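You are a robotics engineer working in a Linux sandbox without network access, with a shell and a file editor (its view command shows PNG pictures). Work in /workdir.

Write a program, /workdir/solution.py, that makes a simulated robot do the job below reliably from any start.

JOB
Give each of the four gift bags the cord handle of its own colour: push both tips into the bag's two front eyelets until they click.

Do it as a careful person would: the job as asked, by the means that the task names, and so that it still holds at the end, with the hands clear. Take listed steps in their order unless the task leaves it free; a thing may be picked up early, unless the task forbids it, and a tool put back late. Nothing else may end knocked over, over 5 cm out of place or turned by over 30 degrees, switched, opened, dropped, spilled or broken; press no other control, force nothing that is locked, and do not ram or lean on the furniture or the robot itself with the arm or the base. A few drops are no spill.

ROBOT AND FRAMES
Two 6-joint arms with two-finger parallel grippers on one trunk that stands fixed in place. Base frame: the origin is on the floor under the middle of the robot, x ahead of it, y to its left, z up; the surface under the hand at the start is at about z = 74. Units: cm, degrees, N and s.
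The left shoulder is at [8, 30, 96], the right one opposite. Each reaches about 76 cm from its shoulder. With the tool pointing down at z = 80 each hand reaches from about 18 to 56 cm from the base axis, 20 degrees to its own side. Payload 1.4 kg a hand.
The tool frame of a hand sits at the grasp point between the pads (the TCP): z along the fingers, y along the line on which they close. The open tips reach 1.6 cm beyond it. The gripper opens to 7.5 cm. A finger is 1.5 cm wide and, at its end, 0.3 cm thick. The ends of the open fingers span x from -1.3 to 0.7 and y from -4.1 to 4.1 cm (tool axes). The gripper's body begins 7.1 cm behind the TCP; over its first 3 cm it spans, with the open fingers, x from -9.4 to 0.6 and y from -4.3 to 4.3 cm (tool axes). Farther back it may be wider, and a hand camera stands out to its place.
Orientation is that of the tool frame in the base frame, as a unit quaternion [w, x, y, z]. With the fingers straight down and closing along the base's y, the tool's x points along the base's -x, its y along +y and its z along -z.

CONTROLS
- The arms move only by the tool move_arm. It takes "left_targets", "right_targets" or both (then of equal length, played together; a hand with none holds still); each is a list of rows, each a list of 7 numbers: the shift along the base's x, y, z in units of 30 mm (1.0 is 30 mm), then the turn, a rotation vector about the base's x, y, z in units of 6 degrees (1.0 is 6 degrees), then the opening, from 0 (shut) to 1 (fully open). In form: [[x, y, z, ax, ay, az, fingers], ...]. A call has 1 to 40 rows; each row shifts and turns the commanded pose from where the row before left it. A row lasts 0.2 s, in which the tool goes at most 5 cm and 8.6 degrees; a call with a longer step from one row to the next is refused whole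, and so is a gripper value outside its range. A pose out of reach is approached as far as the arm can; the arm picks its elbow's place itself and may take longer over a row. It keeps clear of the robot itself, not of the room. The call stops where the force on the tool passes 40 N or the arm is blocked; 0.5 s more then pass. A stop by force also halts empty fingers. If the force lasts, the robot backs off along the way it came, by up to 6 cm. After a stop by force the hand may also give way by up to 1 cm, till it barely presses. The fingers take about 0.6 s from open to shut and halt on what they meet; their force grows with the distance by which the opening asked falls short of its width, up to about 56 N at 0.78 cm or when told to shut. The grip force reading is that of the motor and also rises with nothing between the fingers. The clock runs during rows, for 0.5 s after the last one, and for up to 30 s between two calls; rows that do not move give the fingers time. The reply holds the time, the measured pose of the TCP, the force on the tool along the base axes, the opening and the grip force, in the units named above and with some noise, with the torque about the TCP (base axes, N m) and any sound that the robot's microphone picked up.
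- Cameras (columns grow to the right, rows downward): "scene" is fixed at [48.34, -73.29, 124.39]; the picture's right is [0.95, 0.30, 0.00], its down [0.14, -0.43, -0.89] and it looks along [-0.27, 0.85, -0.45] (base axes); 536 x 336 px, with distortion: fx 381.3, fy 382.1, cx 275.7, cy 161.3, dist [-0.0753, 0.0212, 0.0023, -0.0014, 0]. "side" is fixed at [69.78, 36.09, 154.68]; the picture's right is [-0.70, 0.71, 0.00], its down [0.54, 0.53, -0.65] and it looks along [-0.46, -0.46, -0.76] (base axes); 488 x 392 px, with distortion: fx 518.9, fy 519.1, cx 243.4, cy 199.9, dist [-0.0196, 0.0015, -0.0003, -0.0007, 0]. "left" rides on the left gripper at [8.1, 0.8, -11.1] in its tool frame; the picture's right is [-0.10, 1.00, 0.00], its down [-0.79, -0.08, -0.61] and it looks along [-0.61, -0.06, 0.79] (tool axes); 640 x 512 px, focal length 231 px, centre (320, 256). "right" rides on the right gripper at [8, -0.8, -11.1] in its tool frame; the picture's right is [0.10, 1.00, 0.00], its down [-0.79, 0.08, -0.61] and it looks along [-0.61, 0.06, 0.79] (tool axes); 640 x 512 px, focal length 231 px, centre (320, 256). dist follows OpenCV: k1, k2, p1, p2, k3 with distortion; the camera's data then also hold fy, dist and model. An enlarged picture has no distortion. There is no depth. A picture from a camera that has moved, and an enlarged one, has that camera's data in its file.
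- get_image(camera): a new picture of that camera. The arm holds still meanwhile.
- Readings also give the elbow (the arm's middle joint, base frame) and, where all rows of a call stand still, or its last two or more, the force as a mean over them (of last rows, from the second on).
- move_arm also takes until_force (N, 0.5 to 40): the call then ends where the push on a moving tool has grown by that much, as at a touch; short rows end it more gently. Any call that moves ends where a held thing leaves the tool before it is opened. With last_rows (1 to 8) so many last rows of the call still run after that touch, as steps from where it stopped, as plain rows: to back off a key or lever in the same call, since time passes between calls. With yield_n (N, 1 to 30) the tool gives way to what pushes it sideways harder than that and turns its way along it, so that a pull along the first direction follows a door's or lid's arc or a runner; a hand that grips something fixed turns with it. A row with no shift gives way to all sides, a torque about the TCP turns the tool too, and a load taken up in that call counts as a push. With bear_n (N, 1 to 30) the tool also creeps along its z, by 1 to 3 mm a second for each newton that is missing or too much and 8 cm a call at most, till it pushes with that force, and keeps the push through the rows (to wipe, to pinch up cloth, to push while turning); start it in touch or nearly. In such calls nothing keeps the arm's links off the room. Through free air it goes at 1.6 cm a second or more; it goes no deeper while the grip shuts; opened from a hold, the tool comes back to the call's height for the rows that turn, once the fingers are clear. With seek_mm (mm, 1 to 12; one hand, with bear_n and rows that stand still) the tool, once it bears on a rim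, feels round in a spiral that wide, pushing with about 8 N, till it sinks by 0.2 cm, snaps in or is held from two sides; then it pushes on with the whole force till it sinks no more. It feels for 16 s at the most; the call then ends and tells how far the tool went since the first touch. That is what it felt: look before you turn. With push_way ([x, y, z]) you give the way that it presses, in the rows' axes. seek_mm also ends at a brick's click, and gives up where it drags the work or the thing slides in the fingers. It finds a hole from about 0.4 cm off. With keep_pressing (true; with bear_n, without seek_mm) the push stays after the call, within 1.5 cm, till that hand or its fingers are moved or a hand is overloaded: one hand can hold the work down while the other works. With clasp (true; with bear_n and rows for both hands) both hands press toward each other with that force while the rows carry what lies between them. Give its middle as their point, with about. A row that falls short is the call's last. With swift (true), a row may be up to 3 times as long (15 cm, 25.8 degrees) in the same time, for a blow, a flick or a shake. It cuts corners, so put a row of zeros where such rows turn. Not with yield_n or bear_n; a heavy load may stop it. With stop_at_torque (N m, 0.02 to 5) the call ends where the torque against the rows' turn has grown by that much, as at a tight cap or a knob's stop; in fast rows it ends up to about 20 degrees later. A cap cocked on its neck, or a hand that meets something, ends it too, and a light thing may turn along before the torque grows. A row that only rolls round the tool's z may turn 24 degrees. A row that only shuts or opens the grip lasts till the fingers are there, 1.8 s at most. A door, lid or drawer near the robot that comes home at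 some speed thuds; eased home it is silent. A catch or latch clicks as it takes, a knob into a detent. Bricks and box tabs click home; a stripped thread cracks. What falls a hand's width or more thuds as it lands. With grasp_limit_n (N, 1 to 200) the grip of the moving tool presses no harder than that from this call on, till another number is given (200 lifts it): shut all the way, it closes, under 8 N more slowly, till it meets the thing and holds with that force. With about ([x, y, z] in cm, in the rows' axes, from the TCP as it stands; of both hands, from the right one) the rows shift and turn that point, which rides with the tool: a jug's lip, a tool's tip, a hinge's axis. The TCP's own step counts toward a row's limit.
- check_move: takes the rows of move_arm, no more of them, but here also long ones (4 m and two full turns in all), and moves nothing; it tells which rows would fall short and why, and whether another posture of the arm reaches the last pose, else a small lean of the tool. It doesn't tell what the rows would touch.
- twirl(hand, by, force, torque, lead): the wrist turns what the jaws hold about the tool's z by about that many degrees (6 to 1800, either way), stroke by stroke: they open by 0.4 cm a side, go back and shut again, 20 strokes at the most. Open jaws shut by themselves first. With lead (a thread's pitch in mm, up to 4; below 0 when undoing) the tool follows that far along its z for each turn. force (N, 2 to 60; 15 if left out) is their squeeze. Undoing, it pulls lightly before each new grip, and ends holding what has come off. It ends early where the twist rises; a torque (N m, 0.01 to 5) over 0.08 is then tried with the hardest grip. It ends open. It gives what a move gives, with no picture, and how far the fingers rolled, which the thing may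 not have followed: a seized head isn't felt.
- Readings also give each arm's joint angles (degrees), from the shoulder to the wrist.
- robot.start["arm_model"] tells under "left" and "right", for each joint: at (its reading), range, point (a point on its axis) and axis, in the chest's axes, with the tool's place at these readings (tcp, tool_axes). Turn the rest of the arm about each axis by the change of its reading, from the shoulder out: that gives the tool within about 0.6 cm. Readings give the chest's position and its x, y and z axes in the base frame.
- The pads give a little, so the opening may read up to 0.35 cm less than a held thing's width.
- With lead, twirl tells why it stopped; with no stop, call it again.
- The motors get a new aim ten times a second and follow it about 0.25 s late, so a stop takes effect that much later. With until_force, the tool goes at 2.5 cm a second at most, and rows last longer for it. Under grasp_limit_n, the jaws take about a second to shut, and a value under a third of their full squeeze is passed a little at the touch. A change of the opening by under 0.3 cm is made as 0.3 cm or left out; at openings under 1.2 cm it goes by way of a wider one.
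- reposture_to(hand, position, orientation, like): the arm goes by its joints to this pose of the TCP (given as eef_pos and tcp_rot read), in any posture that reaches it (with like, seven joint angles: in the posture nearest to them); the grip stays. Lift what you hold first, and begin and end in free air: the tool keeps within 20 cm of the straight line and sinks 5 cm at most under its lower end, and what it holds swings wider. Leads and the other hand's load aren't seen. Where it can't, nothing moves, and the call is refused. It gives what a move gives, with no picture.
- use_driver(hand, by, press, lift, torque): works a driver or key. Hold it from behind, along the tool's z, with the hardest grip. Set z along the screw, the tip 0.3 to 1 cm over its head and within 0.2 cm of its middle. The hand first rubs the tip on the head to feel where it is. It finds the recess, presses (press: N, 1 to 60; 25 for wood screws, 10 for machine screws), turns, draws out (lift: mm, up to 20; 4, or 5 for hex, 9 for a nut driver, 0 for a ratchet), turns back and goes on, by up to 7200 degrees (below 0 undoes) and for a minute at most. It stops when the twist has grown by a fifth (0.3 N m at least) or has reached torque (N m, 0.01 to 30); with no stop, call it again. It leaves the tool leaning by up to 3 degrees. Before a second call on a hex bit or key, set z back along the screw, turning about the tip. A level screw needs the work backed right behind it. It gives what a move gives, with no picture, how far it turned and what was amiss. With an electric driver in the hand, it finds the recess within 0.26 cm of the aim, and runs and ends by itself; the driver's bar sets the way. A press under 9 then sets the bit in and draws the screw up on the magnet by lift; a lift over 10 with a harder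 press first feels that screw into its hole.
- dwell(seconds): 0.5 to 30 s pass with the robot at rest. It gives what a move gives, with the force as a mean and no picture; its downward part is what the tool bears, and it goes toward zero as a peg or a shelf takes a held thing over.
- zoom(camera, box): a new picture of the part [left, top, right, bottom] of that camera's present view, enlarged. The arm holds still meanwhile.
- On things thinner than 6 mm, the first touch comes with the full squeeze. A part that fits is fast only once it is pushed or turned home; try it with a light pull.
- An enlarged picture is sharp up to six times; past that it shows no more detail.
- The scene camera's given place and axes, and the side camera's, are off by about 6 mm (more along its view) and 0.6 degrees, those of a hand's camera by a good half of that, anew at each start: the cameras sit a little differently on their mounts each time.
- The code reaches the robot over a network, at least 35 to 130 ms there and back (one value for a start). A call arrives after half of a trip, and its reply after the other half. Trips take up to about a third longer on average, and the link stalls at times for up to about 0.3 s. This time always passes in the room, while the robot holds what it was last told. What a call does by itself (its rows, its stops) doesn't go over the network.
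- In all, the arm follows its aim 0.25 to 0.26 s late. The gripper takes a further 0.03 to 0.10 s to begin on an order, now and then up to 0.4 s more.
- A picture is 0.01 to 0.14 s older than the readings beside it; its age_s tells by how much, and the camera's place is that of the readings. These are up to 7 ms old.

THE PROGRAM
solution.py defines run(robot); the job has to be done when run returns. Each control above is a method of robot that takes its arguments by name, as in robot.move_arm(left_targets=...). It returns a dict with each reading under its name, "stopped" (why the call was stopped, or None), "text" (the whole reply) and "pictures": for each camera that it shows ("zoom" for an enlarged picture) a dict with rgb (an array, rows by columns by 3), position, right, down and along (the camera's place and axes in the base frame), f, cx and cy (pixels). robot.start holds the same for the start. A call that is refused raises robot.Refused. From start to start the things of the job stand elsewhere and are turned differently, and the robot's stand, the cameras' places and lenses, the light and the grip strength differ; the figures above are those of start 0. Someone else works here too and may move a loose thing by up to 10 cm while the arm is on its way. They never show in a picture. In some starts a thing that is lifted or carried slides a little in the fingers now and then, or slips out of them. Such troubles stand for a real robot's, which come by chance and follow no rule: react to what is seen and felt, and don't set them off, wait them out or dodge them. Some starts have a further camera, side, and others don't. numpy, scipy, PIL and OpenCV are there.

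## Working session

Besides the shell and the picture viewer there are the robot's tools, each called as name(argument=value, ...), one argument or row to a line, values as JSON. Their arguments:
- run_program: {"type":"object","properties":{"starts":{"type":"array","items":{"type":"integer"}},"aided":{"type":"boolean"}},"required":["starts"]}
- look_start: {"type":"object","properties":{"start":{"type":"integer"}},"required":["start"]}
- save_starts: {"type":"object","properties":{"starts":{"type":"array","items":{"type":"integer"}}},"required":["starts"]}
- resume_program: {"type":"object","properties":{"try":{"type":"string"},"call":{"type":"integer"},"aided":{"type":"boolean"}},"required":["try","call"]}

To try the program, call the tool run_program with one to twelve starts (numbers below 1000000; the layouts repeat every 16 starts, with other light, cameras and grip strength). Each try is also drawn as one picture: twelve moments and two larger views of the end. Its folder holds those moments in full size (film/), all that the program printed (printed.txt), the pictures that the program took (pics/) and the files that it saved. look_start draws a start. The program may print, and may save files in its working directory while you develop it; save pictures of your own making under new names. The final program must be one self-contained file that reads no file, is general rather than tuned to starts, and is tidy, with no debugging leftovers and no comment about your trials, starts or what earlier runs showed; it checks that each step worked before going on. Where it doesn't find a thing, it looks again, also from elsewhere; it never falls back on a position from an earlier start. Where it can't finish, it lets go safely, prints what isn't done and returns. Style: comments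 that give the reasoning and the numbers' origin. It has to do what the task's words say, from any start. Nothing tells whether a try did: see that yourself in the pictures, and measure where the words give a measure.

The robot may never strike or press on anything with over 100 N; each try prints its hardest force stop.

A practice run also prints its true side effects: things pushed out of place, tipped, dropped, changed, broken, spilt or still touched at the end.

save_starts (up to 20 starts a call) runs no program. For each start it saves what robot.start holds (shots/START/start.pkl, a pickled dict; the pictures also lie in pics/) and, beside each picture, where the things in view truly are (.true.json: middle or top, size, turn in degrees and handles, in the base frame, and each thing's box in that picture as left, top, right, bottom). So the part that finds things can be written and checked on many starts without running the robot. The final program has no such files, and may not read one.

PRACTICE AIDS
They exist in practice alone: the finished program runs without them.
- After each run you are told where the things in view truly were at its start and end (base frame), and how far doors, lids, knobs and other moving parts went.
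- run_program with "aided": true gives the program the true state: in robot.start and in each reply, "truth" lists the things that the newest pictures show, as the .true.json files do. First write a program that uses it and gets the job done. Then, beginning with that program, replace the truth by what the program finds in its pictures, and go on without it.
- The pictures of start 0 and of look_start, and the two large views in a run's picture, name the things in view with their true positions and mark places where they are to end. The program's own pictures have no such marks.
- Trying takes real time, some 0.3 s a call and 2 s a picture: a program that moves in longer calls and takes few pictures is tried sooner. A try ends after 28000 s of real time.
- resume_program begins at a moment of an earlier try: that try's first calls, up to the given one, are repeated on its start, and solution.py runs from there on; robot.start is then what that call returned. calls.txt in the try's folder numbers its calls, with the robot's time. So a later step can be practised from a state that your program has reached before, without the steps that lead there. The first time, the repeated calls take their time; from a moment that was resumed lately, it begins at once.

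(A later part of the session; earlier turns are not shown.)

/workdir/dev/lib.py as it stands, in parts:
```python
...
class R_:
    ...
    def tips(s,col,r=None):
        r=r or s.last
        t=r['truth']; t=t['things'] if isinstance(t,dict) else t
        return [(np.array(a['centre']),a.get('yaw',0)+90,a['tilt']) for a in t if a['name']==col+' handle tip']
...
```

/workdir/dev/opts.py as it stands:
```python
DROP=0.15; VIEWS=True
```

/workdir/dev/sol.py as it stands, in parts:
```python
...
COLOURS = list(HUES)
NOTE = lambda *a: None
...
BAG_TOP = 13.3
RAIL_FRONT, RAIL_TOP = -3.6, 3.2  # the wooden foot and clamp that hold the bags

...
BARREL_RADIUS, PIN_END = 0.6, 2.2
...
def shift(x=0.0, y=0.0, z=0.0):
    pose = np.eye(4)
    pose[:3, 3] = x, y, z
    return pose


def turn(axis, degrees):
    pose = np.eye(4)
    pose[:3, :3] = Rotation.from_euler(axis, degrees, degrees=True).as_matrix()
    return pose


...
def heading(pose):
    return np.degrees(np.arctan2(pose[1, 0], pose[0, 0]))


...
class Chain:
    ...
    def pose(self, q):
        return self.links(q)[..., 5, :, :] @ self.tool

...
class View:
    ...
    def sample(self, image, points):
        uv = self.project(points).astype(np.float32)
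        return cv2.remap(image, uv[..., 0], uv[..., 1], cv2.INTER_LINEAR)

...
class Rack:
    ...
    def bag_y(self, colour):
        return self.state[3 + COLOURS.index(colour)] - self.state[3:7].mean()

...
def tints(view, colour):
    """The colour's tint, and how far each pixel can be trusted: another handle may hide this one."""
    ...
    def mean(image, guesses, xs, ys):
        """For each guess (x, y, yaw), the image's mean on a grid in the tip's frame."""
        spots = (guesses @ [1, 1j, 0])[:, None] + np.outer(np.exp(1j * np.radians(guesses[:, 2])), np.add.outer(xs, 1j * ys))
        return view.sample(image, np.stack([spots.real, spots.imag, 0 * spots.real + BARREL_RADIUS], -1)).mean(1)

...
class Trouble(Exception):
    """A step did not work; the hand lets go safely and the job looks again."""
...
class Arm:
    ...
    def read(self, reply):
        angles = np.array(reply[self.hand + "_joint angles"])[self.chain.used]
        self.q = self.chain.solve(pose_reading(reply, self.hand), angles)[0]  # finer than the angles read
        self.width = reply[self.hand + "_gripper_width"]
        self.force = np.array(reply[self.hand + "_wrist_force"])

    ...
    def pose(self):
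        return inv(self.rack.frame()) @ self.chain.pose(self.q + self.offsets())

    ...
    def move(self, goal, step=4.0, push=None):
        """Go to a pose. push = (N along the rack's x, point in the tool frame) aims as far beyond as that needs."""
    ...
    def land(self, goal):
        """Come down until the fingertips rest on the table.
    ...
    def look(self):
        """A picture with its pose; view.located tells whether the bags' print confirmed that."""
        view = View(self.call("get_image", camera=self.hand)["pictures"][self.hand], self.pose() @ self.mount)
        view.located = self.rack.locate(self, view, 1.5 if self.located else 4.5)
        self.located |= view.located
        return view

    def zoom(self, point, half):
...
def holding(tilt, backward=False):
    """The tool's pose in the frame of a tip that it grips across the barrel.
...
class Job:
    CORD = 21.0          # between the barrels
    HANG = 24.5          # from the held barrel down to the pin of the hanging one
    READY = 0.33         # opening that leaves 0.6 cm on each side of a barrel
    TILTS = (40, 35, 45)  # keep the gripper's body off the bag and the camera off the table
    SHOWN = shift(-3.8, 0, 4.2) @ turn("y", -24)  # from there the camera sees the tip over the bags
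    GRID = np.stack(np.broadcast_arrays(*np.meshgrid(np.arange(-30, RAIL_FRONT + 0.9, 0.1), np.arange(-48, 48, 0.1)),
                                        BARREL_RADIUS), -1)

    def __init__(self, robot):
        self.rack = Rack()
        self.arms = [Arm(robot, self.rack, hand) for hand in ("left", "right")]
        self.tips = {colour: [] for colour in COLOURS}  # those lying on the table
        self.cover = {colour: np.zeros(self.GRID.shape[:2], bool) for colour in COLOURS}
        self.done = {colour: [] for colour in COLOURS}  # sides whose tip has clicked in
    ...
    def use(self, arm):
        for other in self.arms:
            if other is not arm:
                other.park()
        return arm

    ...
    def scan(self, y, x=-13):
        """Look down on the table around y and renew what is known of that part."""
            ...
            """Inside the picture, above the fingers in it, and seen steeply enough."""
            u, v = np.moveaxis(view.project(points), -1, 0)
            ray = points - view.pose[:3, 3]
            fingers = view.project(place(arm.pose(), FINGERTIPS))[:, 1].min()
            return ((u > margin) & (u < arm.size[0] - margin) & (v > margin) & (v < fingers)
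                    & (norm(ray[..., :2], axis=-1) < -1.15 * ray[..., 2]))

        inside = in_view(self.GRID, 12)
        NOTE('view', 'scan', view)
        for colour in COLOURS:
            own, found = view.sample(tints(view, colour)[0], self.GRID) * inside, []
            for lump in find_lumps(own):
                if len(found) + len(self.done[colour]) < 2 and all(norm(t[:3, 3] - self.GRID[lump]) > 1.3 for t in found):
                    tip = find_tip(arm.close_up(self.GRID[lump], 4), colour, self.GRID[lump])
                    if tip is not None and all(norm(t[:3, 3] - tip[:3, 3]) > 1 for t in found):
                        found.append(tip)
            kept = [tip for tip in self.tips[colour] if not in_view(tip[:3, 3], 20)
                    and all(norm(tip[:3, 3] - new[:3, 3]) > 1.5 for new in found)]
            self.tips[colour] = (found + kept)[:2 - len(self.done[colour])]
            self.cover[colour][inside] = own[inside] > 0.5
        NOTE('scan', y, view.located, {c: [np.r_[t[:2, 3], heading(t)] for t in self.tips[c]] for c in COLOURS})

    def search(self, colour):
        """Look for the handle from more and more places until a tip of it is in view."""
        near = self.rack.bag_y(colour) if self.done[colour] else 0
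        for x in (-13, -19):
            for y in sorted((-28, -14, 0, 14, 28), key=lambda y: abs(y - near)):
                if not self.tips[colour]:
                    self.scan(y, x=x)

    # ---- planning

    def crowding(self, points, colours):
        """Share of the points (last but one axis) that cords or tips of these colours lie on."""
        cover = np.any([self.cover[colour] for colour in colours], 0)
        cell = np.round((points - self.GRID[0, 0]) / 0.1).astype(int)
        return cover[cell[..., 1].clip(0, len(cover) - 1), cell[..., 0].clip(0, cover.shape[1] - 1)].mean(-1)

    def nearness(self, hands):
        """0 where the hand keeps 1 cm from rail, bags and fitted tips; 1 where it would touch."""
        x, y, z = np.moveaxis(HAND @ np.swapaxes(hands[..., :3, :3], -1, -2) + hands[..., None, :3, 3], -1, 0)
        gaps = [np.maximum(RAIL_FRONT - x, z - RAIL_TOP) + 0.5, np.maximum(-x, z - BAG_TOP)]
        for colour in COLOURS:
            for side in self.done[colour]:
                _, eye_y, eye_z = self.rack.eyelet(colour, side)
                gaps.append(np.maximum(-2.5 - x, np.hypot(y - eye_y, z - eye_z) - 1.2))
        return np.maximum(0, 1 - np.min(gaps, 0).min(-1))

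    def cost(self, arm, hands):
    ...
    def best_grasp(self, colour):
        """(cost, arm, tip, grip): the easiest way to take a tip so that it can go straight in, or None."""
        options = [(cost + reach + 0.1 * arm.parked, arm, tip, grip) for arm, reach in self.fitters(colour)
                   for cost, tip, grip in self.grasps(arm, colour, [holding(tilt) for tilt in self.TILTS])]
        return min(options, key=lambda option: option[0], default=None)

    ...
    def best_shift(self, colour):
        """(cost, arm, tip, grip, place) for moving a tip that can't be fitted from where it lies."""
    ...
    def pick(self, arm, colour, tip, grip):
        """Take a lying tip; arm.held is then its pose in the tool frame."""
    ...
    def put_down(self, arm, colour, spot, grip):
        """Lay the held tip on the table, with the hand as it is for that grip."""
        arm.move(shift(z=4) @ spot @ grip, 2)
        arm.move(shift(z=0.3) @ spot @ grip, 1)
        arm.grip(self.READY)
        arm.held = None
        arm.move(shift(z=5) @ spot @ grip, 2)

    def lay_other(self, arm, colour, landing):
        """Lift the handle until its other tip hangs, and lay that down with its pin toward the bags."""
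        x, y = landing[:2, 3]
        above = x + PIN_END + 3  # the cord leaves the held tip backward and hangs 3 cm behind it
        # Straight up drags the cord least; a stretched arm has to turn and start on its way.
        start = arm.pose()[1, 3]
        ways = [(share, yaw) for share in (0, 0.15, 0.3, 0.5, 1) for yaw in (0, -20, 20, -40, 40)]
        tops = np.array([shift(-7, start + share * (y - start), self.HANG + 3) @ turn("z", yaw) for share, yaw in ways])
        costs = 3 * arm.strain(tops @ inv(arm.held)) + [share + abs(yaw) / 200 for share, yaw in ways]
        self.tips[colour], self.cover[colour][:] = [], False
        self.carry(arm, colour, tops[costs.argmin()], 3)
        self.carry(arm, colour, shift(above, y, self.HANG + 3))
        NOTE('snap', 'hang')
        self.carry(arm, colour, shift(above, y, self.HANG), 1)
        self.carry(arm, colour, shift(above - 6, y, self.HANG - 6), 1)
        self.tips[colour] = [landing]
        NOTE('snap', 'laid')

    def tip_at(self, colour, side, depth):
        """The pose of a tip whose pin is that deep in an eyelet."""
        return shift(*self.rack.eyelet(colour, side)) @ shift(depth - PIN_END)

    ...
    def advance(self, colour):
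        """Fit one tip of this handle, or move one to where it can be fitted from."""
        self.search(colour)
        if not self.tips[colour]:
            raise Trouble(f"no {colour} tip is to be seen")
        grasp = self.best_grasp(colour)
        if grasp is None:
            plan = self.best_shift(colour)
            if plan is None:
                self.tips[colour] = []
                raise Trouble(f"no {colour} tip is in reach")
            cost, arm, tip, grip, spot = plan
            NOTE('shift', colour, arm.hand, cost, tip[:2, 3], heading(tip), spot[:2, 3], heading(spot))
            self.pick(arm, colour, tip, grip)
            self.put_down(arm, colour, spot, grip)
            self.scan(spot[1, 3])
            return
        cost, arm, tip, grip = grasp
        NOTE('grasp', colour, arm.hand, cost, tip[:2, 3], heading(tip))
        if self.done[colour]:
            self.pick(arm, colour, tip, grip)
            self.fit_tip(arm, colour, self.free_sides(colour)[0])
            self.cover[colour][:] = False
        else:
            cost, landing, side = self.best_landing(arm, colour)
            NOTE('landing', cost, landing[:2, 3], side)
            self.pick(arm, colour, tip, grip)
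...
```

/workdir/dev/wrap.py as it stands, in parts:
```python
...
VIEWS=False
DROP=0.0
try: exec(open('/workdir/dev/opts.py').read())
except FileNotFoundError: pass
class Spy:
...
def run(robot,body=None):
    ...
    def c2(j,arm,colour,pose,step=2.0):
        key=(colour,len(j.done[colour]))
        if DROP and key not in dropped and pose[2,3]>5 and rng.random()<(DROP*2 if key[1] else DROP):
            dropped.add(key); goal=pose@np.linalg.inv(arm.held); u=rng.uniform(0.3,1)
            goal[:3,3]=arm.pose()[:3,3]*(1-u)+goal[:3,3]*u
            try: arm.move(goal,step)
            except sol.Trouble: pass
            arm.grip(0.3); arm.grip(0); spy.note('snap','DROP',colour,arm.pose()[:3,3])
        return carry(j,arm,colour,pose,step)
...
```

View /workdir/tmp/m.png

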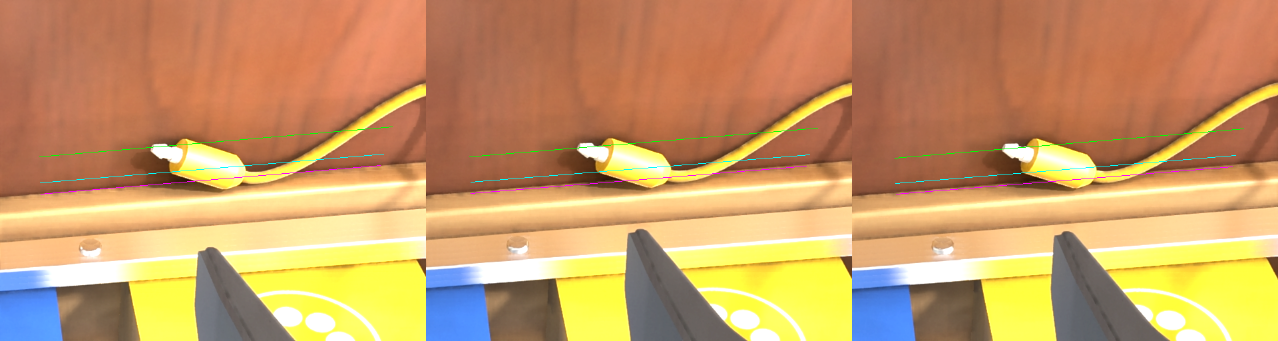

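```bash
cd /workdir && python3 - <<'EOF'
s=open('/workdir/dev/sol.py').read()
def rep(a,b):
    global s
    assert s.count(a)==1,(s.count(a),a)
    s=s.replace(a,b)
rep("RAIL_FRONT, RAIL_TOP = -3.6, 3.2","RAIL_FRONT, RAIL_TOP = -2.0, 3.2")
rep("np.arange(-30, RAIL_FRONT + 0.9, 0.1)","np.arange(-30, RAIL_FRONT - 0.3, 0.1)")
rep("np.maximum(RAIL_FRONT - x, z - RAIL_TOP) + 0.5,","np.maximum(RAIL_FRONT - x, z - RAIL_TOP),")
rep('''for t in self.tips[c]] for c in COLOURS})
''','''for t in self.tips[c]] for c in COLOURS})
        return view
''')
a=s.index("    def search(self")
b=s.index("    # ---- planning")
s=s[:a]+'''    def search(self, colour):
        """Look for the handle from more and more places until a tip of it is in view."""
        places = [(y, x) for x in (-13, -19) for y in (0, -14, 14, -28, 28)]
        if self.done[colour]:
            places = self.AROUND + [self.rack.bag_y(colour), 0]
        for y, x in places:
            if not self.tips[colour]:
                self.scan(y, x)

    def find_cord(self, colour):
        """The lowest stretch of a cord that is clear of the rail, from three views: its middle and direction."""
        if not self.done[colour] and not self.cover[colour].any():
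            raise Trouble(f"the {colour} handle is nowhere to be seen")
        y = self.rack.bag_y(colour) if self.done[colour] else np.median(self.GRID[self.cover[colour]][:, 1])
        points = np.mgrid[-18:-4.5:0.2, y - 14:y + 14:0.2, 0.25:8:0.2].T.reshape(39, -1, 3)
        views = [self.scan(y + aside, x) for aside, x in self.AROUND]
        points = points[np.min([view.sample(tints(view, colour)[0], points) for view in views], 0) > 0.5]
        near = norm(points[:, None] - points, axis=-1) < 1.3
        solid = np.flatnonzero(near.sum(1) > 20)  # a third of the cells that so much cord fills
        if not solid.size:
            raise Trouble(f"the {colour} cord is nowhere to be seen")
        stretch = points[near[solid[np.argmin(points[solid] @ [0.3, 0, 1])]]]
        NOTE('cord', len(points), len(stretch), stretch.mean(0))
        return stretch.mean(0), np.linalg.svd(stretch - stretch.mean(0), full_matrices=False)[2][0]

'''+s[b:]
rep('''    def lay_other(self''','''    def drag_out(self, colour):
        """Pull a handle into the open by its cord, as no tip of it can be taken where it lies."""
        point, way = self.find_cord(colour)
        pinch = shift(*point[:2], max(BARREL_RADIUS, point[2] - 0.6))
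        end = np.array([-12, point[1], 2.5])
        for side in self.done[colour]:  # swing it out around the fitted tip without pulling on that
            anchor = self.tip_at(colour, side, 0)[:3, 3]
            end[1] = (end[1] + anchor[1]) / 2
            end = anchor + (end - anchor) * min(1, (norm(point - anchor) + 2) / norm(end - anchor))
        hands = np.array([pinch @ turn("z", yaw) @ holding(tilt) for yaw in range(-75, 76, 15) for tilt in (40, 25)])
        slant = np.abs(hands[:, :3, 1] @ way)  # the cord has to pass between the fingers
        pulled = shift(*(end - point)) @ hands
        costs = np.array([np.maximum(self.cost(arm, hands), self.cost(arm, pulled)) for arm in self.arms])
        arm, best = np.unravel_index(np.argmin(costs + 5 * (costs >= 1) + 2 * slant), costs.shape)
        NOTE('drag', colour, point, way, end, costs[arm, best], slant[best], heading(hands[best]))
        if costs[arm, best] >= 1:
            raise Trouble(f"the {colour} cord is out of reach")
        arm = self.use(self.arms[arm])
        arm.opening = 0.45
        arm.move(shift(-3, 0, 6) @ hands[best])
        arm.look()
        arm.land(hands[best])
        with suppress(Trouble):
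            arm.grip(0)
        NOTE('snap', 'pinched', arm.width)
        arm.move(shift(z=1) @ hands[best], 1)
        arm.move(pulled[best], 1)
        arm.grip(0.45)
        arm.move(shift(-3, 0, 6) @ pulled[best], 2)
        self.tips[colour] = []
        self.scan(end[1])
        NOTE('snap', 'released')

    def lay_other(self''')
a=s.index("        self.search(colour)\n        if not self.tips[colour]:")
b=s.index("        cost, arm, tip, grip = grasp\n")
s=s[:a]+'''        self.search(colour)
        grasp = self.best_grasp(colour)
        if grasp is None:
            plan = self.best_shift(colour)
            self.setbacks[colour] += 0.5
            if plan is None:
                self.drag_out(colour)
                return
            cost, arm, tip, grip, spot = plan
            NOTE('shift', colour, arm.hand, cost, tip[:2, 3], heading(tip), spot[:2, 3], heading(spot))
            self.pick(arm, colour, tip, grip)
            self.put_down(arm, colour, spot, grip)
            self.scan(spot[1, 3])
            return
'''+s[b:]
rep('''    GRID = np.stack(''','''    AROUND = np.array([(-10, -7), (0, -17), (10, -7)])  # (y, x) of three looks that give depth
    GRID = np.stack(''')
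rep("        self.located |= view.located\n","        self.located |= view.located\n        NOTE('view', 'look', view)\n")
rep("        NOTE('view', 'scan', view)\n","")
open('/workdir/dev/sol.py','w').write(s)
w=open('/workdir/dev/wrap.py').read()
w=w.replace("        if DROP and key not in dropped and pose[2,3]>5 and rng.random()<(DROP*2 if key[1] else DROP):\n            dropped.add(key); goal=pose@np.linalg.inv(arm.held); u=rng.uniform(0.3,1)",
"        if (key not in dropped or DROP2 and (key+(2,)) not in dropped) and (DROP and pose[2,3]>5 and rng.random()<(DROP*2 if key[1] else DROP) or DROP2 and key[1] and pose[2,3]>10 and rng.random()<0.4):\n            dropped.add(key+(2,) if key in dropped else key); goal=pose@np.linalg.inv(arm.held); u=rng.uniform(0.8 if DROP2 else 0.3,1)")
w=w.replace("DROP=0.0\n","DROP=0.0\nDROP2=False\n")
open('/workdir/dev/wrap.py','w').write(w)
EOF
echo "DROP2=True; VIEWS=True" > dev/opts.py; python3 -c "
import numpy as np
y=3.3; print(np.mgrid[-18:-4.5:0.2, y - 14:y + 14:0.2, 0.25:8:0.2].T.shape)"
```

```text
(39, 140, 68, 3)
```

run_program(
  starts=[27,21],
  aided=true,
)

```text
start 27: the program ran to its end; ended at 893 s after 573 calls; force stops 0; side effects: none; picture: runs/024_start27/film.png
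truly, at the start (base frame, cm): red cord handle middle [35.3, -3.8, 74.3]; red handle tip middle [40.7, 0.5, 74.6], turned -72.0 degrees; red handle tip middle [42.2, -4.2, 74.6], turned -72.0 degrees; yellow cord handle middle [30.6, 9.1, 74.0]; yellow handle tip middle [36.7, 12.1, 74.6], turned -86.0 degrees; yellow handle tip middle [37.1, 7.1, 74.6], turned -86.0 degrees; blue cord handle middle [35.6, -16.5, 74.3]; blue handle tip middle [42.5, -17.5, 74.6], turned -119.0 degrees; blue handle tip middle [40.0, -21.9, 74.6], turned -119.0 degrees; green cord handle middle [37.8, 8.5, 74.3]; green handle tip middle [42.9, 13.3, 74.6], turned -76.0 degrees; green handle tip middle [44.1, 8.5, 74.6], turned -76.0 degrees; feed plate middle [52.5, 36.5, 75.3], turned 0.0 degrees; bridge middle [44.5, 44.2, 74.6], turned -90.0 degrees
truly, at the end (base frame, cm): red cord handle middle [48.0, 19.9, 81.2]; red handle tip middle [51.3, 22.4, 85.3], turned -90.0 degrees; red handle tip middle [51.3, 17.4, 85.3], turned -90.0 degrees; yellow cord handle middle [48.0, 7.5, 81.2]; yellow handle tip middle [51.3, 4.8, 85.3], turned -90.0 degrees; yellow handle tip middle [51.3, 9.8, 85.3], turned -91.0 degrees; blue cord handle middle [48.0, -5.5, 81.3]; blue handle tip middle [51.3, -2.8, 85.3], turned 90.0 degrees; blue handle tip middle [51.3, -7.8, 85.3], turned -90.0 degrees; green cord handle middle [47.9, -18.3, 81.5]; green handle tip middle [51.3, -15.4, 85.3], turned 90.0 degrees; green handle tip middle [51.3, -20.4, 85.3], turned -90.0 degrees; bridge middle [44.5, 44.2, 74.6], turned -90.0 degrees; bridge middle [44.5, 49.8, 74.6], turned -90.0 degrees; feed plate middle [52.5, 36.5, 75.3], turned 0.0 degrees; bearing block middle [42.3, 56.8, 75.3], turned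 -90.0 degrees
the left hand doesn't hold the red tip; looking again
the left hand doesn't hold the red tip; looking again
the left hand doesn't hold the blue tip; looking again
the right hand doesn't hold the blue tip; looking again
the right hand doesn't hold the green tip; looking again
the left hand doesn't hold the yellow tip; looking again
the left hand doesn't hold the yellow tip; looking again
the right hand doesn't hold the green tip; looking again
done {'red': [0, 1], 'yellow': [1, 0], 'green': [0, 1], 'blue': [0, 1]} clock 892.8

start 21: the program ran to its end; ended at 728 s after 461 calls; force stops 0; side effects: none; picture: runs/024_start21/film.png
truly, at the start (base frame, cm): red cord handle middle [29.1, -7.2, 74.3]; red handle tip middle [35.7, -5.1, 74.6], turned -94.0 degrees; red handle tip middle [35.4, -10.1, 74.6], turned -94.0 degrees; yellow cord handle middle [35.2, 20.9, 74.3]; yellow handle tip middle [41.9, 19.0, 74.6], turned -127.0 degrees; yellow handle tip middle [38.9, 15.0, 74.6], turned -127.0 degrees; blue cord handle middle [30.1, -24.7, 74.3]; blue handle tip middle [35.7, -20.6, 74.6], turned -75.0 degrees; blue handle tip middle [37.0, -25.4, 74.6], turned -75.0 degrees; green cord handle middle [32.1, 5.5, 74.3]; green handle tip middle [38.1, 9.0, 74.6], turned -80.0 degrees; green handle tip middle [38.9, 4.1, 74.6], turned -80.0 degrees; feed plate middle [47.5, 31.5, 75.3], turned 0.0 degrees
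truly, at the end (base frame, cm): red cord handle middle [41.8, 16.3, 78.0]; red handle tip middle [46.2, 12.5, 85.3], turned -92.0 degrees; red handle tip middle [41.2, 17.8, 74.6], turned 130.0 degrees; yellow cord handle middle [43.0, 2.7, 81.2]; yellow handle tip middle [46.3, 4.8, 85.3], turned -90.0 degrees; yellow handle tip middle [46.3, -0.2, 85.3], turned 90.0 degrees; blue cord handle middle [42.9, -10.5, 81.2]; blue handle tip middle [46.3, -12.8, 85.3], turned -90.0 degrees; blue handle tip middle [46.3, -7.8, 85.3], turned 90.0 degrees; green cord handle middle [43.0, -23.0, 81.2]; green handle tip middle [46.3, -25.4, 85.3], turned -90.0 degrees; green handle tip middle [46.3, -20.4, 85.3], turned 90.0 degrees; bridge middle [39.5, 39.2, 74.6], turned -90.0 degrees; bridge middle [39.5, 44.8, 74.6], turned -90.0 degrees; bearing block middle [37.3, 51.8, 75.3], turned -90.0 degrees; feed plate middle [47.5, 31.5, 75.3], turned 0.0 degrees
the left hand doesn't hold the red tip; looking again
the right hand doesn't hold the green tip; looking again
the right hand doesn't hold the green tip; looking again
the right arm didn't get through its move; looking again
the right hand doesn't hold the red tip; looking again
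the left hand doesn't hold the red tip; looking again
done {'red': [0], 'yellow': [1, 0], 'green': [0, 1], 'blue': [0, 1]} clock 727.6
```

```bash
cd /workdir; cat dev/opts.py; cat solution.py; cat dev/wrap.py; wc dev/sol.py; sed -n 1,420p dev/sol.py
```

```text
DROP2=True; VIEWS=True
import sys; sys.path.insert(0,'/workdir/dev')
from wrap import run
"""dev wrapper: logs calls and notes, adds truth snapshots when aided"""
import sys,pickle,traceback,importlib
import numpy as np
sys.path.insert(0,'/workdir/dev')
np.set_printoptions(precision=2,suppress=True,linewidth=250)
import sol
PRE=False
VIEWS=False
DROP=0.0
DROP2=False
try: exec(open('/workdir/dev/opts.py').read())
except FileNotFoundError: pass
class Spy:
    def __init__(s,robot): s.r=robot; s.start=robot.start; s.Refused=robot.Refused; s.n=0; s.log=[]; s.f=open('notes.txt','w'); s.aided='truth' in robot.start; s.clock=0; s.inhand=[]; s.views=[]
    def __getattr__(s,name):
        def call(**k):
            r=getattr(s.r,name)(**k); s.n+=1; s.clock=r.get('clock',s.clock)
            extra=[l for l in r['text'].split('\n') if not l.startswith(('left_','right_','left joints','right joints','chest','clock','taken')) and 'times; it has' not in l and 'so far' not in l]
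            if extra or r['stopped']: s.note('>>',extra,r['stopped'])
            s.last=r
            s.log.append((name,k,{a:b for a,b in r.items() if a!='pictures'}))
            return r
        return call
    def truth(s,r):
        t=r['truth']; t=t['things'] if isinstance(t,dict) else t
        return [(a['name'].split()[0],np.array(a['centre']),a.get('yaw',0)+90,a['tilt']) for a in t if a['name'].endswith('handle tip')]
    def note(s,*a):
        if a[0]=='scan': a=a[:3]+(' '.join(c[0]+':'+','.join('(%.1f %.1f %.0f)'%tuple(t) for t in T) for c,T in a[3].items()),)
        if a[0]=='view':
            v=a[2]; s.views.append(dict(kind=a[1],rgb=v.rgb.astype(np.uint8),f=v.f,centre=v.centre,pose=v.pose.copy(),n=s.n,extra=a[3:])); return
        if a[0]=='inhand':
            _,view,held,colour,arm=a
            s.inhand.append(dict(rgb=view.rgb.astype(np.uint8),f=view.f,centre=view.centre,pose=view.pose.copy(),held=held.copy(),colour=colour,hand=arm.hand,n=s.n,width=arm.width,tool=arm.pose()))
            pickle.dump(s.inhand,open('inhand.pkl','wb')); return
        if a[0]=='snap' and s.aided:
            if a[1] in ('laid','released','trouble','DROP'): s.get_image(camera='scene')
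            c=s.job.colour
            a=a+tuple(f'| {p-s.org} {y:.0f} {t:.0f}' for n,p,y,t in s.truth(s.last) if n==c)
        print(s.n,*[round(float(x),2) if isinstance(x,float) else x for x in a],file=s.f,flush=True)
def run(robot,body=None):
    spy=Spy(robot); sol.NOTE=spy.note
    if spy.aided:
        LAY=pickle.load(open('/workdir/tmp/lay.pkl','rb')); T=spy.truth(robot.start)
        n=min(LAY,key=lambda n:sum(min(np.hypot(y-p[1],x-p[0]) for y,x,_ in LAY[n][2][c]) for c,p,_,_ in T))
        spy.org=np.array([LAY[n][0],LAY[n][1],74])
    init=sol.Job.__init__; step=sol.Job.advance
    def i2(j,r): init(j,r); spy.job=j; j.colour=None
    def s2(j,c):
        if PRE and j.colour is None:
            j.colour=c
            for k in sol.COLOURS: j.review(k)
        j.colour=c; return step(j,c)
    carry=sol.Job.carry; rng=np.random.default_rng(int(abs(robot.start['left_eef_pos'][0])*100)); dropped=set()
    def c2(j,arm,colour,pose,step=2.0):
        key=(colour,len(j.done[colour]))
        if (key not in dropped or DROP2 and (key+(2,)) not in dropped) and (DROP and pose[2,3]>5 and rng.random()<(DROP*2 if key[1] else DROP) or DROP2 and key[1] and pose[2,3]>10 and rng.random()<0.4):
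            dropped.add(key+(2,) if key in dropped else key); goal=pose@np.linalg.inv(arm.held); u=rng.uniform(0.8 if DROP2 else 0.3,1)
            goal[:3,3]=arm.pose()[:3,3]*(1-u)+goal[:3,3]*u
            try: arm.move(goal,step)
            except sol.Trouble: pass
            arm.grip(0.3); arm.grip(0); spy.note('snap','DROP',colour,arm.pose()[:3,3])
        return carry(j,arm,colour,pose,step)
    sol.Job.carry=c2
    sol.Job.__init__=i2; sol.Job.advance=s2
    try: (body or sol.run)(spy)
    except Exception as e: spy.note('EXC',traceback.format_exc()[-700:]); print('EXC',repr(e))
    finally: sol.Job.carry=carry; sol.Job.__init__=init; sol.Job.advance=step
    print('done',spy.job.done,'clock',spy.clock)
    if VIEWS: pickle.dump(spy.views,open('views.pkl','wb'))
    pickle.dump(spy.log,open('log.pkl','wb'))
 1150  7400 58676 dev/sol.py
"""Give each of the four gift bags the cord handle of its own colour.

The arms read their pose several degrees wrong, so everything is measured in the
hand cameras against the emblems and eyelets printed on the bags. Poses are 4x4
matrices in the rack frame: origin on the table in the plane of the bags' faces,
x into the bags, y to the robot's left, z up. Units are cm, degrees and N.
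A tip's frame lies in the middle of its barrel, with x toward the pin.
"""
from contextlib import suppress

import cv2
import numpy as np
from numpy.linalg import inv, norm
from scipy.optimize import least_squares
from scipy.spatial.transform import Rotation

# Middle and half width of each colour's range of hue. The table's wood has 17,
# so the ranges of red (2) and yellow (40; up to 70 in glare) end half way to that.
HUES = {"red": (-10, 19.5), "yellow": (56, 27), "green": (130, 42), "blue": (220, 45)}
COLOURS = list(HUES)
NOTE = lambda *a: None

# A bag's face as measured in rectified pictures: (y, z) from the bag's middle
# on the table. The emblem is a slightly squat ring around eight dots.
EYE_HEIGHT, EYE_PROUD, HOLE_RADIUS = 11.3, 0.065, 0.35
EYES = np.array([[-2.5, EYE_HEIGHT], [2.5, EYE_HEIGHT]])
EMBLEM, RING_RADIUS, DOT_RADIUS, SQUAT = np.array([0, 6.33]), 2.55, 0.45, 0.973
DOTS = EMBLEM + 1.36 * np.array([[np.cos(a), SQUAT * np.sin(a)] for a in np.arange(8) * np.pi / 4])
BAG_TOP = 13.3
RAIL_FRONT, RAIL_TOP = -2.0, 3.2  # the wooden foot and clamp that hold the bags

# A tip, measured in enlarged pictures: rings (x, radius) of its barrel, which
# ends in a cone toward the cord, and the x of the pin's point.
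BARREL_RADIUS, PIN_END = 0.6, 2.2
BARREL = np.array([[x, r * np.cos(a), r * np.sin(a)] for x, r in ((1.2, 0.59), (-0.75, 0.59), (-1.2, 0.3))
                   for a in np.arange(20) * np.pi / 10])


# ------------------------------------------------------------------ geometry

def shift(x=0.0, y=0.0, z=0.0):
    pose = np.eye(4)
    pose[:3, 3] = x, y, z
    return pose


def turn(axis, degrees):
    pose = np.eye(4)
    pose[:3, :3] = Rotation.from_euler(axis, degrees, degrees=True).as_matrix()
    return pose


def make_pose(position, axes):
    """Pose from a position and the three axes, made exactly square."""
    pose = shift(*position)
    pose[:3, :3] = Rotation.from_matrix(np.transpose(axes)).as_matrix()
    return pose


def place(pose, points):
    return np.asarray(points) @ pose[:3, :3].T + pose[:3, 3]


def between(start, end):
    """Shift and rotation vector (degrees) that lead from start to end; takes stacks."""
    spin = end[..., :3, :3] @ np.swapaxes(start[..., :3, :3], -1, -2)
    spin = Rotation.from_matrix(spin).as_rotvec(degrees=True)
    return np.concatenate([end[..., :3, 3] - start[..., :3, 3], spin], -1)


def heading(pose):
    return np.degrees(np.arctan2(pose[1, 0], pose[0, 0]))


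def pointing(tilt):
    """Fingers down and closing along y, their ends swung forward by tilt."""
    return turn("y", 180 - tilt)


class Chain:
    """Kinematics of one arm in the base frame, from the robot's own arm model."""

    def __init__(self, start, hand):
        model = start["arm_model"][hand]
        chest = make_pose(start["chest position"], start["chest axes"])
        self.used = [i for i, (low, high) in enumerate(model["range"]) if high > low]
        self.zero = np.array(model["at"])[self.used]
        self.low, self.high = np.array(model["range"], float)[self.used].T
        self.points = place(chest, np.array(model["point"])[self.used])
        axes = np.array(model["axis"])[self.used] @ chest[:3, :3].T
        self.axes = axes / norm(axes, axis=1, keepdims=True)
        self.tool = chest @ make_pose(model["tcp"], model["tool_axes"])
        self.twists = np.zeros((6, 4, 4))
        for twist, point, axis in zip(self.twists, self.points, self.axes):
            twist[:3, :3] = np.cross(np.eye(3), axis)
            twist[:3, 3] = np.cross(point, axis)

    def links(self, q):
        angle = np.radians(q - self.zero)[..., None, None]
        steps = np.eye(4) + np.sin(angle) * self.twists + (1 - np.cos(angle)) * (self.twists @ self.twists)
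        for i in range(1, 6):
            steps[..., i, :, :] = steps[..., i - 1, :, :] @ steps[..., i, :, :]
        return steps

    def pose(self, q):
        return self.links(q)[..., 5, :, :] @ self.tool

    def jacobian(self, q):
        """Shift (cm) and turn (degrees) of the tool for a degree of each joint."""
        links = self.links(q)
        axes = np.einsum("...jab,jb->...ja", links[..., :3, :3], self.axes)
        points = np.einsum("...jab,jb->...ja", links[..., :3, :3], self.points) + links[..., :3, 3]
        tcp = (links[..., 5:, :, :] @ self.tool)[..., :3, 3]
        return np.swapaxes(np.concatenate([np.radians(np.cross(axes, tcp - points)), axes], -1), -1, -2)

    def solve(self, goal, q):
        """Joint angles for a pose (or a stack of them), and what is left of the way."""
        q = np.broadcast_to(q, goal.shape[:-2] + (6,))
        weight = np.array([1, 1, 1, 0.3, 0.3, 0.3])  # a degree moves the hand's length by 0.3 cm
        for _ in range(40):
            miss = between(self.pose(q), goal) * weight
            if np.abs(miss).max() < 1e-3:
                break
            jac = self.jacobian(q) * weight[:, None]
            step = np.linalg.solve(np.swapaxes(jac, -1, -2) @ jac + 1e-4 * np.eye(6),
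                                   np.swapaxes(jac, -1, -2) @ miss[..., None])[..., 0]
            step *= 20 / np.maximum(20, np.abs(step).max(-1, keepdims=True))
            q = np.clip(q + step, self.low, self.high)
        return q, norm(miss, axis=-1)


# ------------------------------------------------------------------ pictures

class View:
    """A picture of a hand camera, with that camera's pose in the rack frame."""

    def __init__(self, picture, pose=None):
        self.rgb = cv2.GaussianBlur(np.asarray(picture["rgb"])[:, :, :3].astype(np.float32), (0, 0), 0.5)
        self.f = picture["f"]
        self.centre = np.array([picture["cx"], picture["cy"]]) - 0.5
        self.pose = pose

    def project(self, points):
        local = (np.asarray(points) - self.pose[:3, 3]) @ self.pose[:3, :3]
        return local[..., :2] / np.maximum(local[..., 2:], 0.5) * self.f + self.centre

    def onto(self, pixel, axis, level):
        """Where the pixel's ray meets the plane on which that coordinate has this level."""
        ray = self.pose[:3, :3] @ np.append((pixel - self.centre) / self.f, 1)
        return self.pose[:3, 3] + ray * (level - self.pose[axis, 3]) / ray[axis]

    def sample(self, image, points):
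        uv = self.project(points).astype(np.float32)
        return cv2.remap(image, uv[..., 0], uv[..., 1], cv2.INTER_LINEAR)

    def pixel_size(self, point):
        return norm(np.asarray(point) - self.pose[:3, 3]) / self.f


def paleness(rgb):
    """1 for white, grey or black, near 0 for a strong colour, whatever the light."""
    high, low = rgb.max(2), rgb.min(2)
    return 1 - (high - low) / (high + 12)


def ramp(distance, width):
    """Soft step from 0 to 1 around distance 0."""
    return 0.5 + 0.5 * np.tanh(0.85 * distance / width)


def tint(rgb, colour):
    """Per pixel, from 0 to 1: how surely it has this colour."""
    middle, half = HUES[colour]
    gap = np.abs((cv2.cvtColor(rgb, cv2.COLOR_RGB2HSV)[..., 0] - middle + 180) % 360 - 180)
    glare = ramp(rgb.max(2) - 225, 10)  # it pales a colour
    return ramp(half - gap, 2.5) * ramp(0.76 + 0.1 * glare - paleness(rgb), 0.05)


def face_grid(at, half, step):
    """Points of the plane of the faces in a square around at = (y, z)."""
    offsets = np.arange(-round(half / step), round(half / step) + 1) * step
    y, z = np.meshgrid(at[0] + offsets, at[1] + offsets)
    return np.stack([0 * y, y, z], -1)


def face_print(points, blur):
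    """The pale marks of a bag's face at these points."""
    def radius(middle, squat):
        return np.hypot(points[..., 1] - middle[0], (points[..., 2] - middle[1]) / squat)
    ring = radius(EMBLEM, SQUAT) - RING_RADIUS
    marks = ramp(0.05 - ring, blur) - ramp(-0.05 - ring, blur)
    marks += sum(ramp(DOT_RADIUS - radius(dot, SQUAT), blur) for dot in DOTS)
    marks += sum(ramp(HOLE_RADIUS - radius(eye, 1), blur) for eye in EYES)
    return marks.astype(np.float32)


def match_mark(view, pale, bag_y, at, half, reach, step):
    """Look for the part of the print around at within reach: its correlation and pixel."""
    blur = max(0.04, step, 0.9 * view.pixel_size([0, bag_y + at[0], at[1]]))
    seen = view.sample(pale, face_grid(at, half + reach, step) + [0, bag_y, 0])
    score = cv2.matchTemplate(seen, face_print(face_grid(at, half, step), blur), cv2.TM_CCOEFF_NORMED)
    row, col = np.unravel_index(score.argmax(), score.shape)
    if not (0 < row < len(score) - 1 and 0 < col < len(score) - 1):
        return 0, None
    peak = [index + 0.5 * (a - c) / min(a - 2 * b + c, -1e-9) - len(score) // 2 for index, (a, b, c) in
            ((col, score[row, col - 1:col + 2]), (row, score[row - 1:row + 2, col]))]
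    return score[row, col], view.project([0, bag_y + at[0] + peak[0] * step, at[1] + peak[1] * step])


def search_emblems(view):
    """Emblems anywhere on upright planes near the expected one: {colour: (score, x, pixel)}."""
    step, half = 0.2, 2.8
    pale, found = paleness(view.rgb), {}
    emblem = face_print(face_grid(EMBLEM, half, step), 0.25)
    y, z = np.meshgrid(np.arange(-55, 55, step), np.arange(-4, 18, step))
    inner = (slice(len(emblem) // 2, -(len(emblem) // 2)),) * 2
    for x in np.arange(-14.0, 14):
        points = np.stack([x + 0 * y, y, z], -1)
        score = cv2.matchTemplate(view.sample(pale, points), emblem, cv2.TM_CCOEFF_NORMED)
        paint = cv2.blur(view.sample(view.rgb, points), emblem.shape)[inner]
        for colour in COLOURS:
            own = score * (tint(paint, colour) > 0.5)
            best = np.unravel_index(own.argmax(), own.shape)
            if own[best] > found.get(colour, (0.6,))[0]:
                found[colour] = own[best], x, view.project(points[inner][best])
    return found


class Rack:
    """A running estimate of where the bags stand and how wrong the arms' readings are.

    The state holds the faces' x, the table's z and the rack's yaw in the base
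    frame, each bag's y, and six joint offsets for each arm. A picture also gets
    offsets of its own, for what changes with posture and load.
    """
    OWN_SPREAD = np.array([0.25, 0.25, 0.3, 0.45, 0.45, 0.45])

    def __init__(self):
        self.state = np.r_[50, 74, 0, np.zeros(16)]  # mid-reach and the table height of the task text
        self.certainty = np.diag(1 / np.r_[10, 1, 2, [40] * 4, [2.5] * 12])
        self.known = set()

    def frame(self, state=None):
        state = self.state if state is None else state
        return shift(state[0], 0, state[1]) @ turn("z", state[2]) @ shift(y=state[3:7].mean())

    def bag_y(self, colour):
        return self.state[3 + COLOURS.index(colour)] - self.state[3:7].mean()

    def eyelet(self, colour, side):
        return np.array([-EYE_PROUD, self.bag_y(colour) + EYES[side, 0], EYE_HEIGHT])

    def spot_bags(self, view):
        """First guesses for bags not yet known; returns the colours that this picture shows."""
        found, camera = search_emblems(view), self.frame() @ view.pose
        if found and not self.known:
            self.state[0] += np.median([x for _, x, _ in found.values()])
        for colour in set(found) - self.known:
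            view.pose = inv(self.frame()) @ camera
            self.state[3 + COLOURS.index(colour)] += view.onto(found[colour][2], 0, 0)[1] - self.bag_y(colour)
        view.pose = inv(self.frame()) @ camera
        return set(found)

    def fit(self, arm, view, marks, spread):
        """Least squares of state and the picture's own offsets; sets the view's pose."""
        bags, spots, pixels = (np.array(column) for column in zip(*marks))

        def misses(x):
            view.pose = inv(self.frame(x)) @ arm.chain.pose(arm.q + x[arm.slot] + x[-6:]) @ arm.mount
            return view.project(spots + np.outer(x[3 + bags] - x[3:7].mean(), [0, 1, 0])) - pixels

        def residuals(x):
            return np.r_[(misses(x) * weight[:, None]).ravel() / spread,
                         self.certainty @ (x[:-6] - self.state), x[-6:] / self.OWN_SPREAD]

        x, weight = np.r_[self.state, np.zeros(6)], np.ones(len(bags))
        for _ in range(3):  # marks that a cord or finger half hides lose their weight
            result = least_squares(residuals, x, method="lm", xtol=1e-4)
            x = result.x
            off = norm(misses(x), axis=1) / spread
            weight = 1 / (1 + (off / 2) ** 2)
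        return x, result.jac, off

    def locate(self, arm, view, reach):
        """Refine the view's pose on the bags' print and learn from it. False if that fails."""
        bags = self.known if len(self.known) == len(COLOURS) else self.known | self.spot_bags(view)
        guess, x, pale = view.pose, self.state, paleness(view.rgb)
        # (middle, half size, height over the face, least correlation) of what is looked for
        emblem = [(EMBLEM, 2.7, 0, 0.55)]
        details = [(dot, 0.7, 0, 0.78) for dot in DOTS] + [(eye, 0.55, EYE_PROUD, 0.75) for eye in EYES]
        for parts, span, step, spread in [(emblem, reach, 0.1, 1.0)] + [(details, 0.4, 0.05, 0.25)] * 2:
            marks = []
            for bag in sorted(map(COLOURS.index, bags)):
                for at, half, proud, least in parts:
                    score, pixel = match_mark(view, pale, x[3 + bag] - x[3:7].mean(), at, half, span, step)
                    if score > least:
                        marks.append((bag, [-proud, *at], pixel))
            if marks:
                x, jac, off = self.fit(arm, view, marks, spread)
        if len(marks) < 6 or np.mean(off < 2) < 0.7 or np.abs(x[-6:] / self.OWN_SPREAD).max() > 6:
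            view.pose = guess
            return False
        self.state, arm.own = x[:-6], x[-6:]
        self.certainty = np.linalg.cholesky(inv(inv(jac.T @ jac)[:-6, :-6])).T
        counts = np.bincount([bag for bag, _, _ in marks])
        self.known |= {COLOURS[bag] for bag in np.flatnonzero(counts >= 6)}
        NOTE('marks', len(marks), round(float(np.median(off) * spread), 2), arm.own)
        return True


# ------------------------------------------------------------------ tips

def lying(x, y, yaw):
    return shift(x, y, BARREL_RADIUS) @ turn("z", yaw)


def outside(view, points, pixels):
    """How many pixels each of pixels lies outside the outline of a convex body."""
    corners = view.project(points)
    corners = corners[cv2.convexHull(corners.astype(np.float32), returnPoints=False)[:, 0]]
    normals = (np.roll(corners, -1, 0) - corners)[:, ::-1] * [1, -1]
    normals /= norm(normals, axis=1, keepdims=True)
    return (pixels @ normals.T - (corners * normals).sum(1)).max(1)


def fit_barrel(view, own, trust, pose_of, x, spread):
    """Fit the barrel's outline to the tint own. pose_of(x) is its pose; x starts as given
    and is held there with that spread. Returns x and the share of the outline that disagrees."""
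    x = start = np.r_[x, 0.0]  # the last number is how many pixels the tint bleeds outward
    size = view.pixel_size(pose_of(x[:-1])[:3, 3])
    stub = np.array([[x, r * np.cos(a), r * np.sin(a)] for x, r in ((-1.2, 0.28), (-2.2, 0.45))
                     for a in np.arange(8) * np.pi / 4])
    for band in (0.6, 0.3, 0.2):  # cm on each side of the outline that count, narrowing as it settles
        corners = view.project(place(pose_of(x[:-1]), BARREL))
        low = np.maximum(corners.min(0) - band / size, 0).astype(int)
        high = np.minimum(corners.max(0) + band / size + 1, own.shape[::-1]).astype(int)
        stride = max(1, int(band / size / 5))
        pixels = np.mgrid[low[0]:high[0]:stride, low[1]:high[1]:stride].reshape(2, -1).T
        if len(pixels) < 30:
            return x[:-1], 1.0
        gap = outside(view, place(pose_of(x[:-1]), BARREL), pixels)
        cord = (gap > -0.05 / size) & (outside(view, place(pose_of(x[:-1]), stub), pixels) < 0)
        pixels = pixels[(np.abs(gap) < band / size) & ~cord]
        seen, weight = own[pixels[:, 1], pixels[:, 0]], trust[pixels[:, 1], pixels[:, 0]]
        if weight.sum() < 20:
            return x[:-1], 1.0

        def wrong(x, blur=max(0.7, band / size / 4)):
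            return (ramp(x[-1] - outside(view, place(pose_of(x[:-1]), BARREL), pixels), blur) - seen) * weight

        gain = 60 / np.sqrt(len(pixels))  # the outline counts as much, however many pixels it has
        x = least_squares(lambda x: np.r_[gain * wrong(x), (x - start) / np.r_[spread, 0.5]], x, method="lm", xtol=1e-4).x
    return x[:-1], np.sum(np.abs(wrong(x)) > 0.5) / weight.sum()


def tints(view, colour):
    """The colour's tint, and how far each pixel can be trusted: another handle may hide this one."""
    own = tint(view.rgb, colour)
    if colour == "yellow":  # so much brighter than table and fingers that it bleeds a pixel into them
        own = cv2.erode(own, np.ones((3, 3)))
    others = np.max([tint(view.rgb, other) for other in COLOURS if other != colour], 0)
    return own, 1 - cv2.morphologyEx(others, cv2.MORPH_OPEN, np.ones((3, 3)))


def find_lumps(own):
    """Cells of a map of a tint (0.1 cm each) that may hold a barrel, the likeliest first.

    A disc as wide as the barrel is filled by it, and by well under two thirds by a cord.
    """
    disc = cv2.getStructuringElement(cv2.MORPH_ELLIPSE, (13, 13)).astype(np.float32)
    filled, lumps = cv2.filter2D(own, -1, disc / disc.sum()), []
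    while filled.max() > 0.6 and len(lumps) < 6:
        lumps.append(np.unravel_index(filled.argmax(), filled.shape))
        cv2.circle(filled, lumps[-1][::-1], 18, 0, -1)
    return lumps


def find_tip(view, colour, near):
    """The pose of a tip that lies near this point in an enlarged picture, told by its white pin; or None."""
    own, trust = tints(view, colour)
    dimmest = view.rgb.min(2)
    white = ramp(paleness(view.rgb) - 0.74, 0.05) * ramp(dimmest - 1.5 * np.median(dimmest), 8)
    offsets = np.linspace(-1.2, 1.2, 17)
    guesses = np.stack(np.meshgrid(near[0] + offsets, near[1] + offsets, np.arange(0, 360, 10)), -1).reshape(-1, 3)

    def mean(image, guesses, xs, ys):
        """For each guess (x, y, yaw), the image's mean on a grid in the tip's frame."""
        spots = (guesses @ [1, 1j, 0])[:, None] + np.outer(np.exp(1j * np.radians(guesses[:, 2])), np.add.outer(xs, 1j * ys))
        return view.sample(image, np.stack([spots.real, spots.imag, 0 * spots.real + BARREL_RADIUS], -1)).mean(1)

    def pin(guesses):
        xs = np.linspace(1.6, 1.95, 4)
        return mean(white, guesses, xs, np.array([-0.08, 0.08])) - mean(white, guesses, xs, np.array([-0.8, 0.8]))

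    xs = np.linspace(-0.75, 1.1, 7)
    score = 2 * mean(own, guesses, xs, np.array([-0.5, 0, 0.5])) - mean(own, guesses, xs, np.array([-0.95, 0.95]))
    x, wrong = fit_barrel(view, own, trust, lambda x: lying(*x), guesses[np.argmax(score + pin(guesses))], [0.5, 0.5, 15])
    NOTE('view', 'cand', view, colour, near)
    NOTE('cand', colour, x, float(wrong), float(pin(x[None])[0]))
    return lying(*x) if wrong < 0.3 and pin(x[None]) > 0.3 else None


def measure_held(view, held):
    """The pose of a tip in the fingers, from an enlarged picture against the wall; None if it isn't there.

    Seen from behind, the barrel shows the ring where its cone begins, whose size gives
    the distance, and the top of its front rim, which gives the pitch.
    """
    light = cv2.GaussianBlur(np.log(view.rgb + 10), (0, 0), 1.2)
    wall = np.median(view.sample(light, [[[0, 0, z] for z in np.linspace(-2.5, -1, 9)]])[0], 0)
    top, flank = np.arange(-35, 36, 5), np.arange(110, 156, 5)  # between the fingers; beside the cord

    def edge(poses, x, angles, outline):
        """From 0 to 1 for each pose: how well a step in colour runs along this arc."""
        a = np.radians(angles)
        inner, outer = (view.sample(light, np.swapaxes(poses @ [x + 0 * a, r * np.sin(a), r * np.cos(a), 1 + 0 * a], 1, 2)[..., :3])
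                        for r in (0.57, 0.62))
        step = norm(outer - inner, axis=-1)
        if outline:
            step = np.maximum(0, norm(inner - wall, axis=-1) - norm(outer - wall, axis=-1)) / (1 + norm(outer - wall, axis=-1)) ** 2
```

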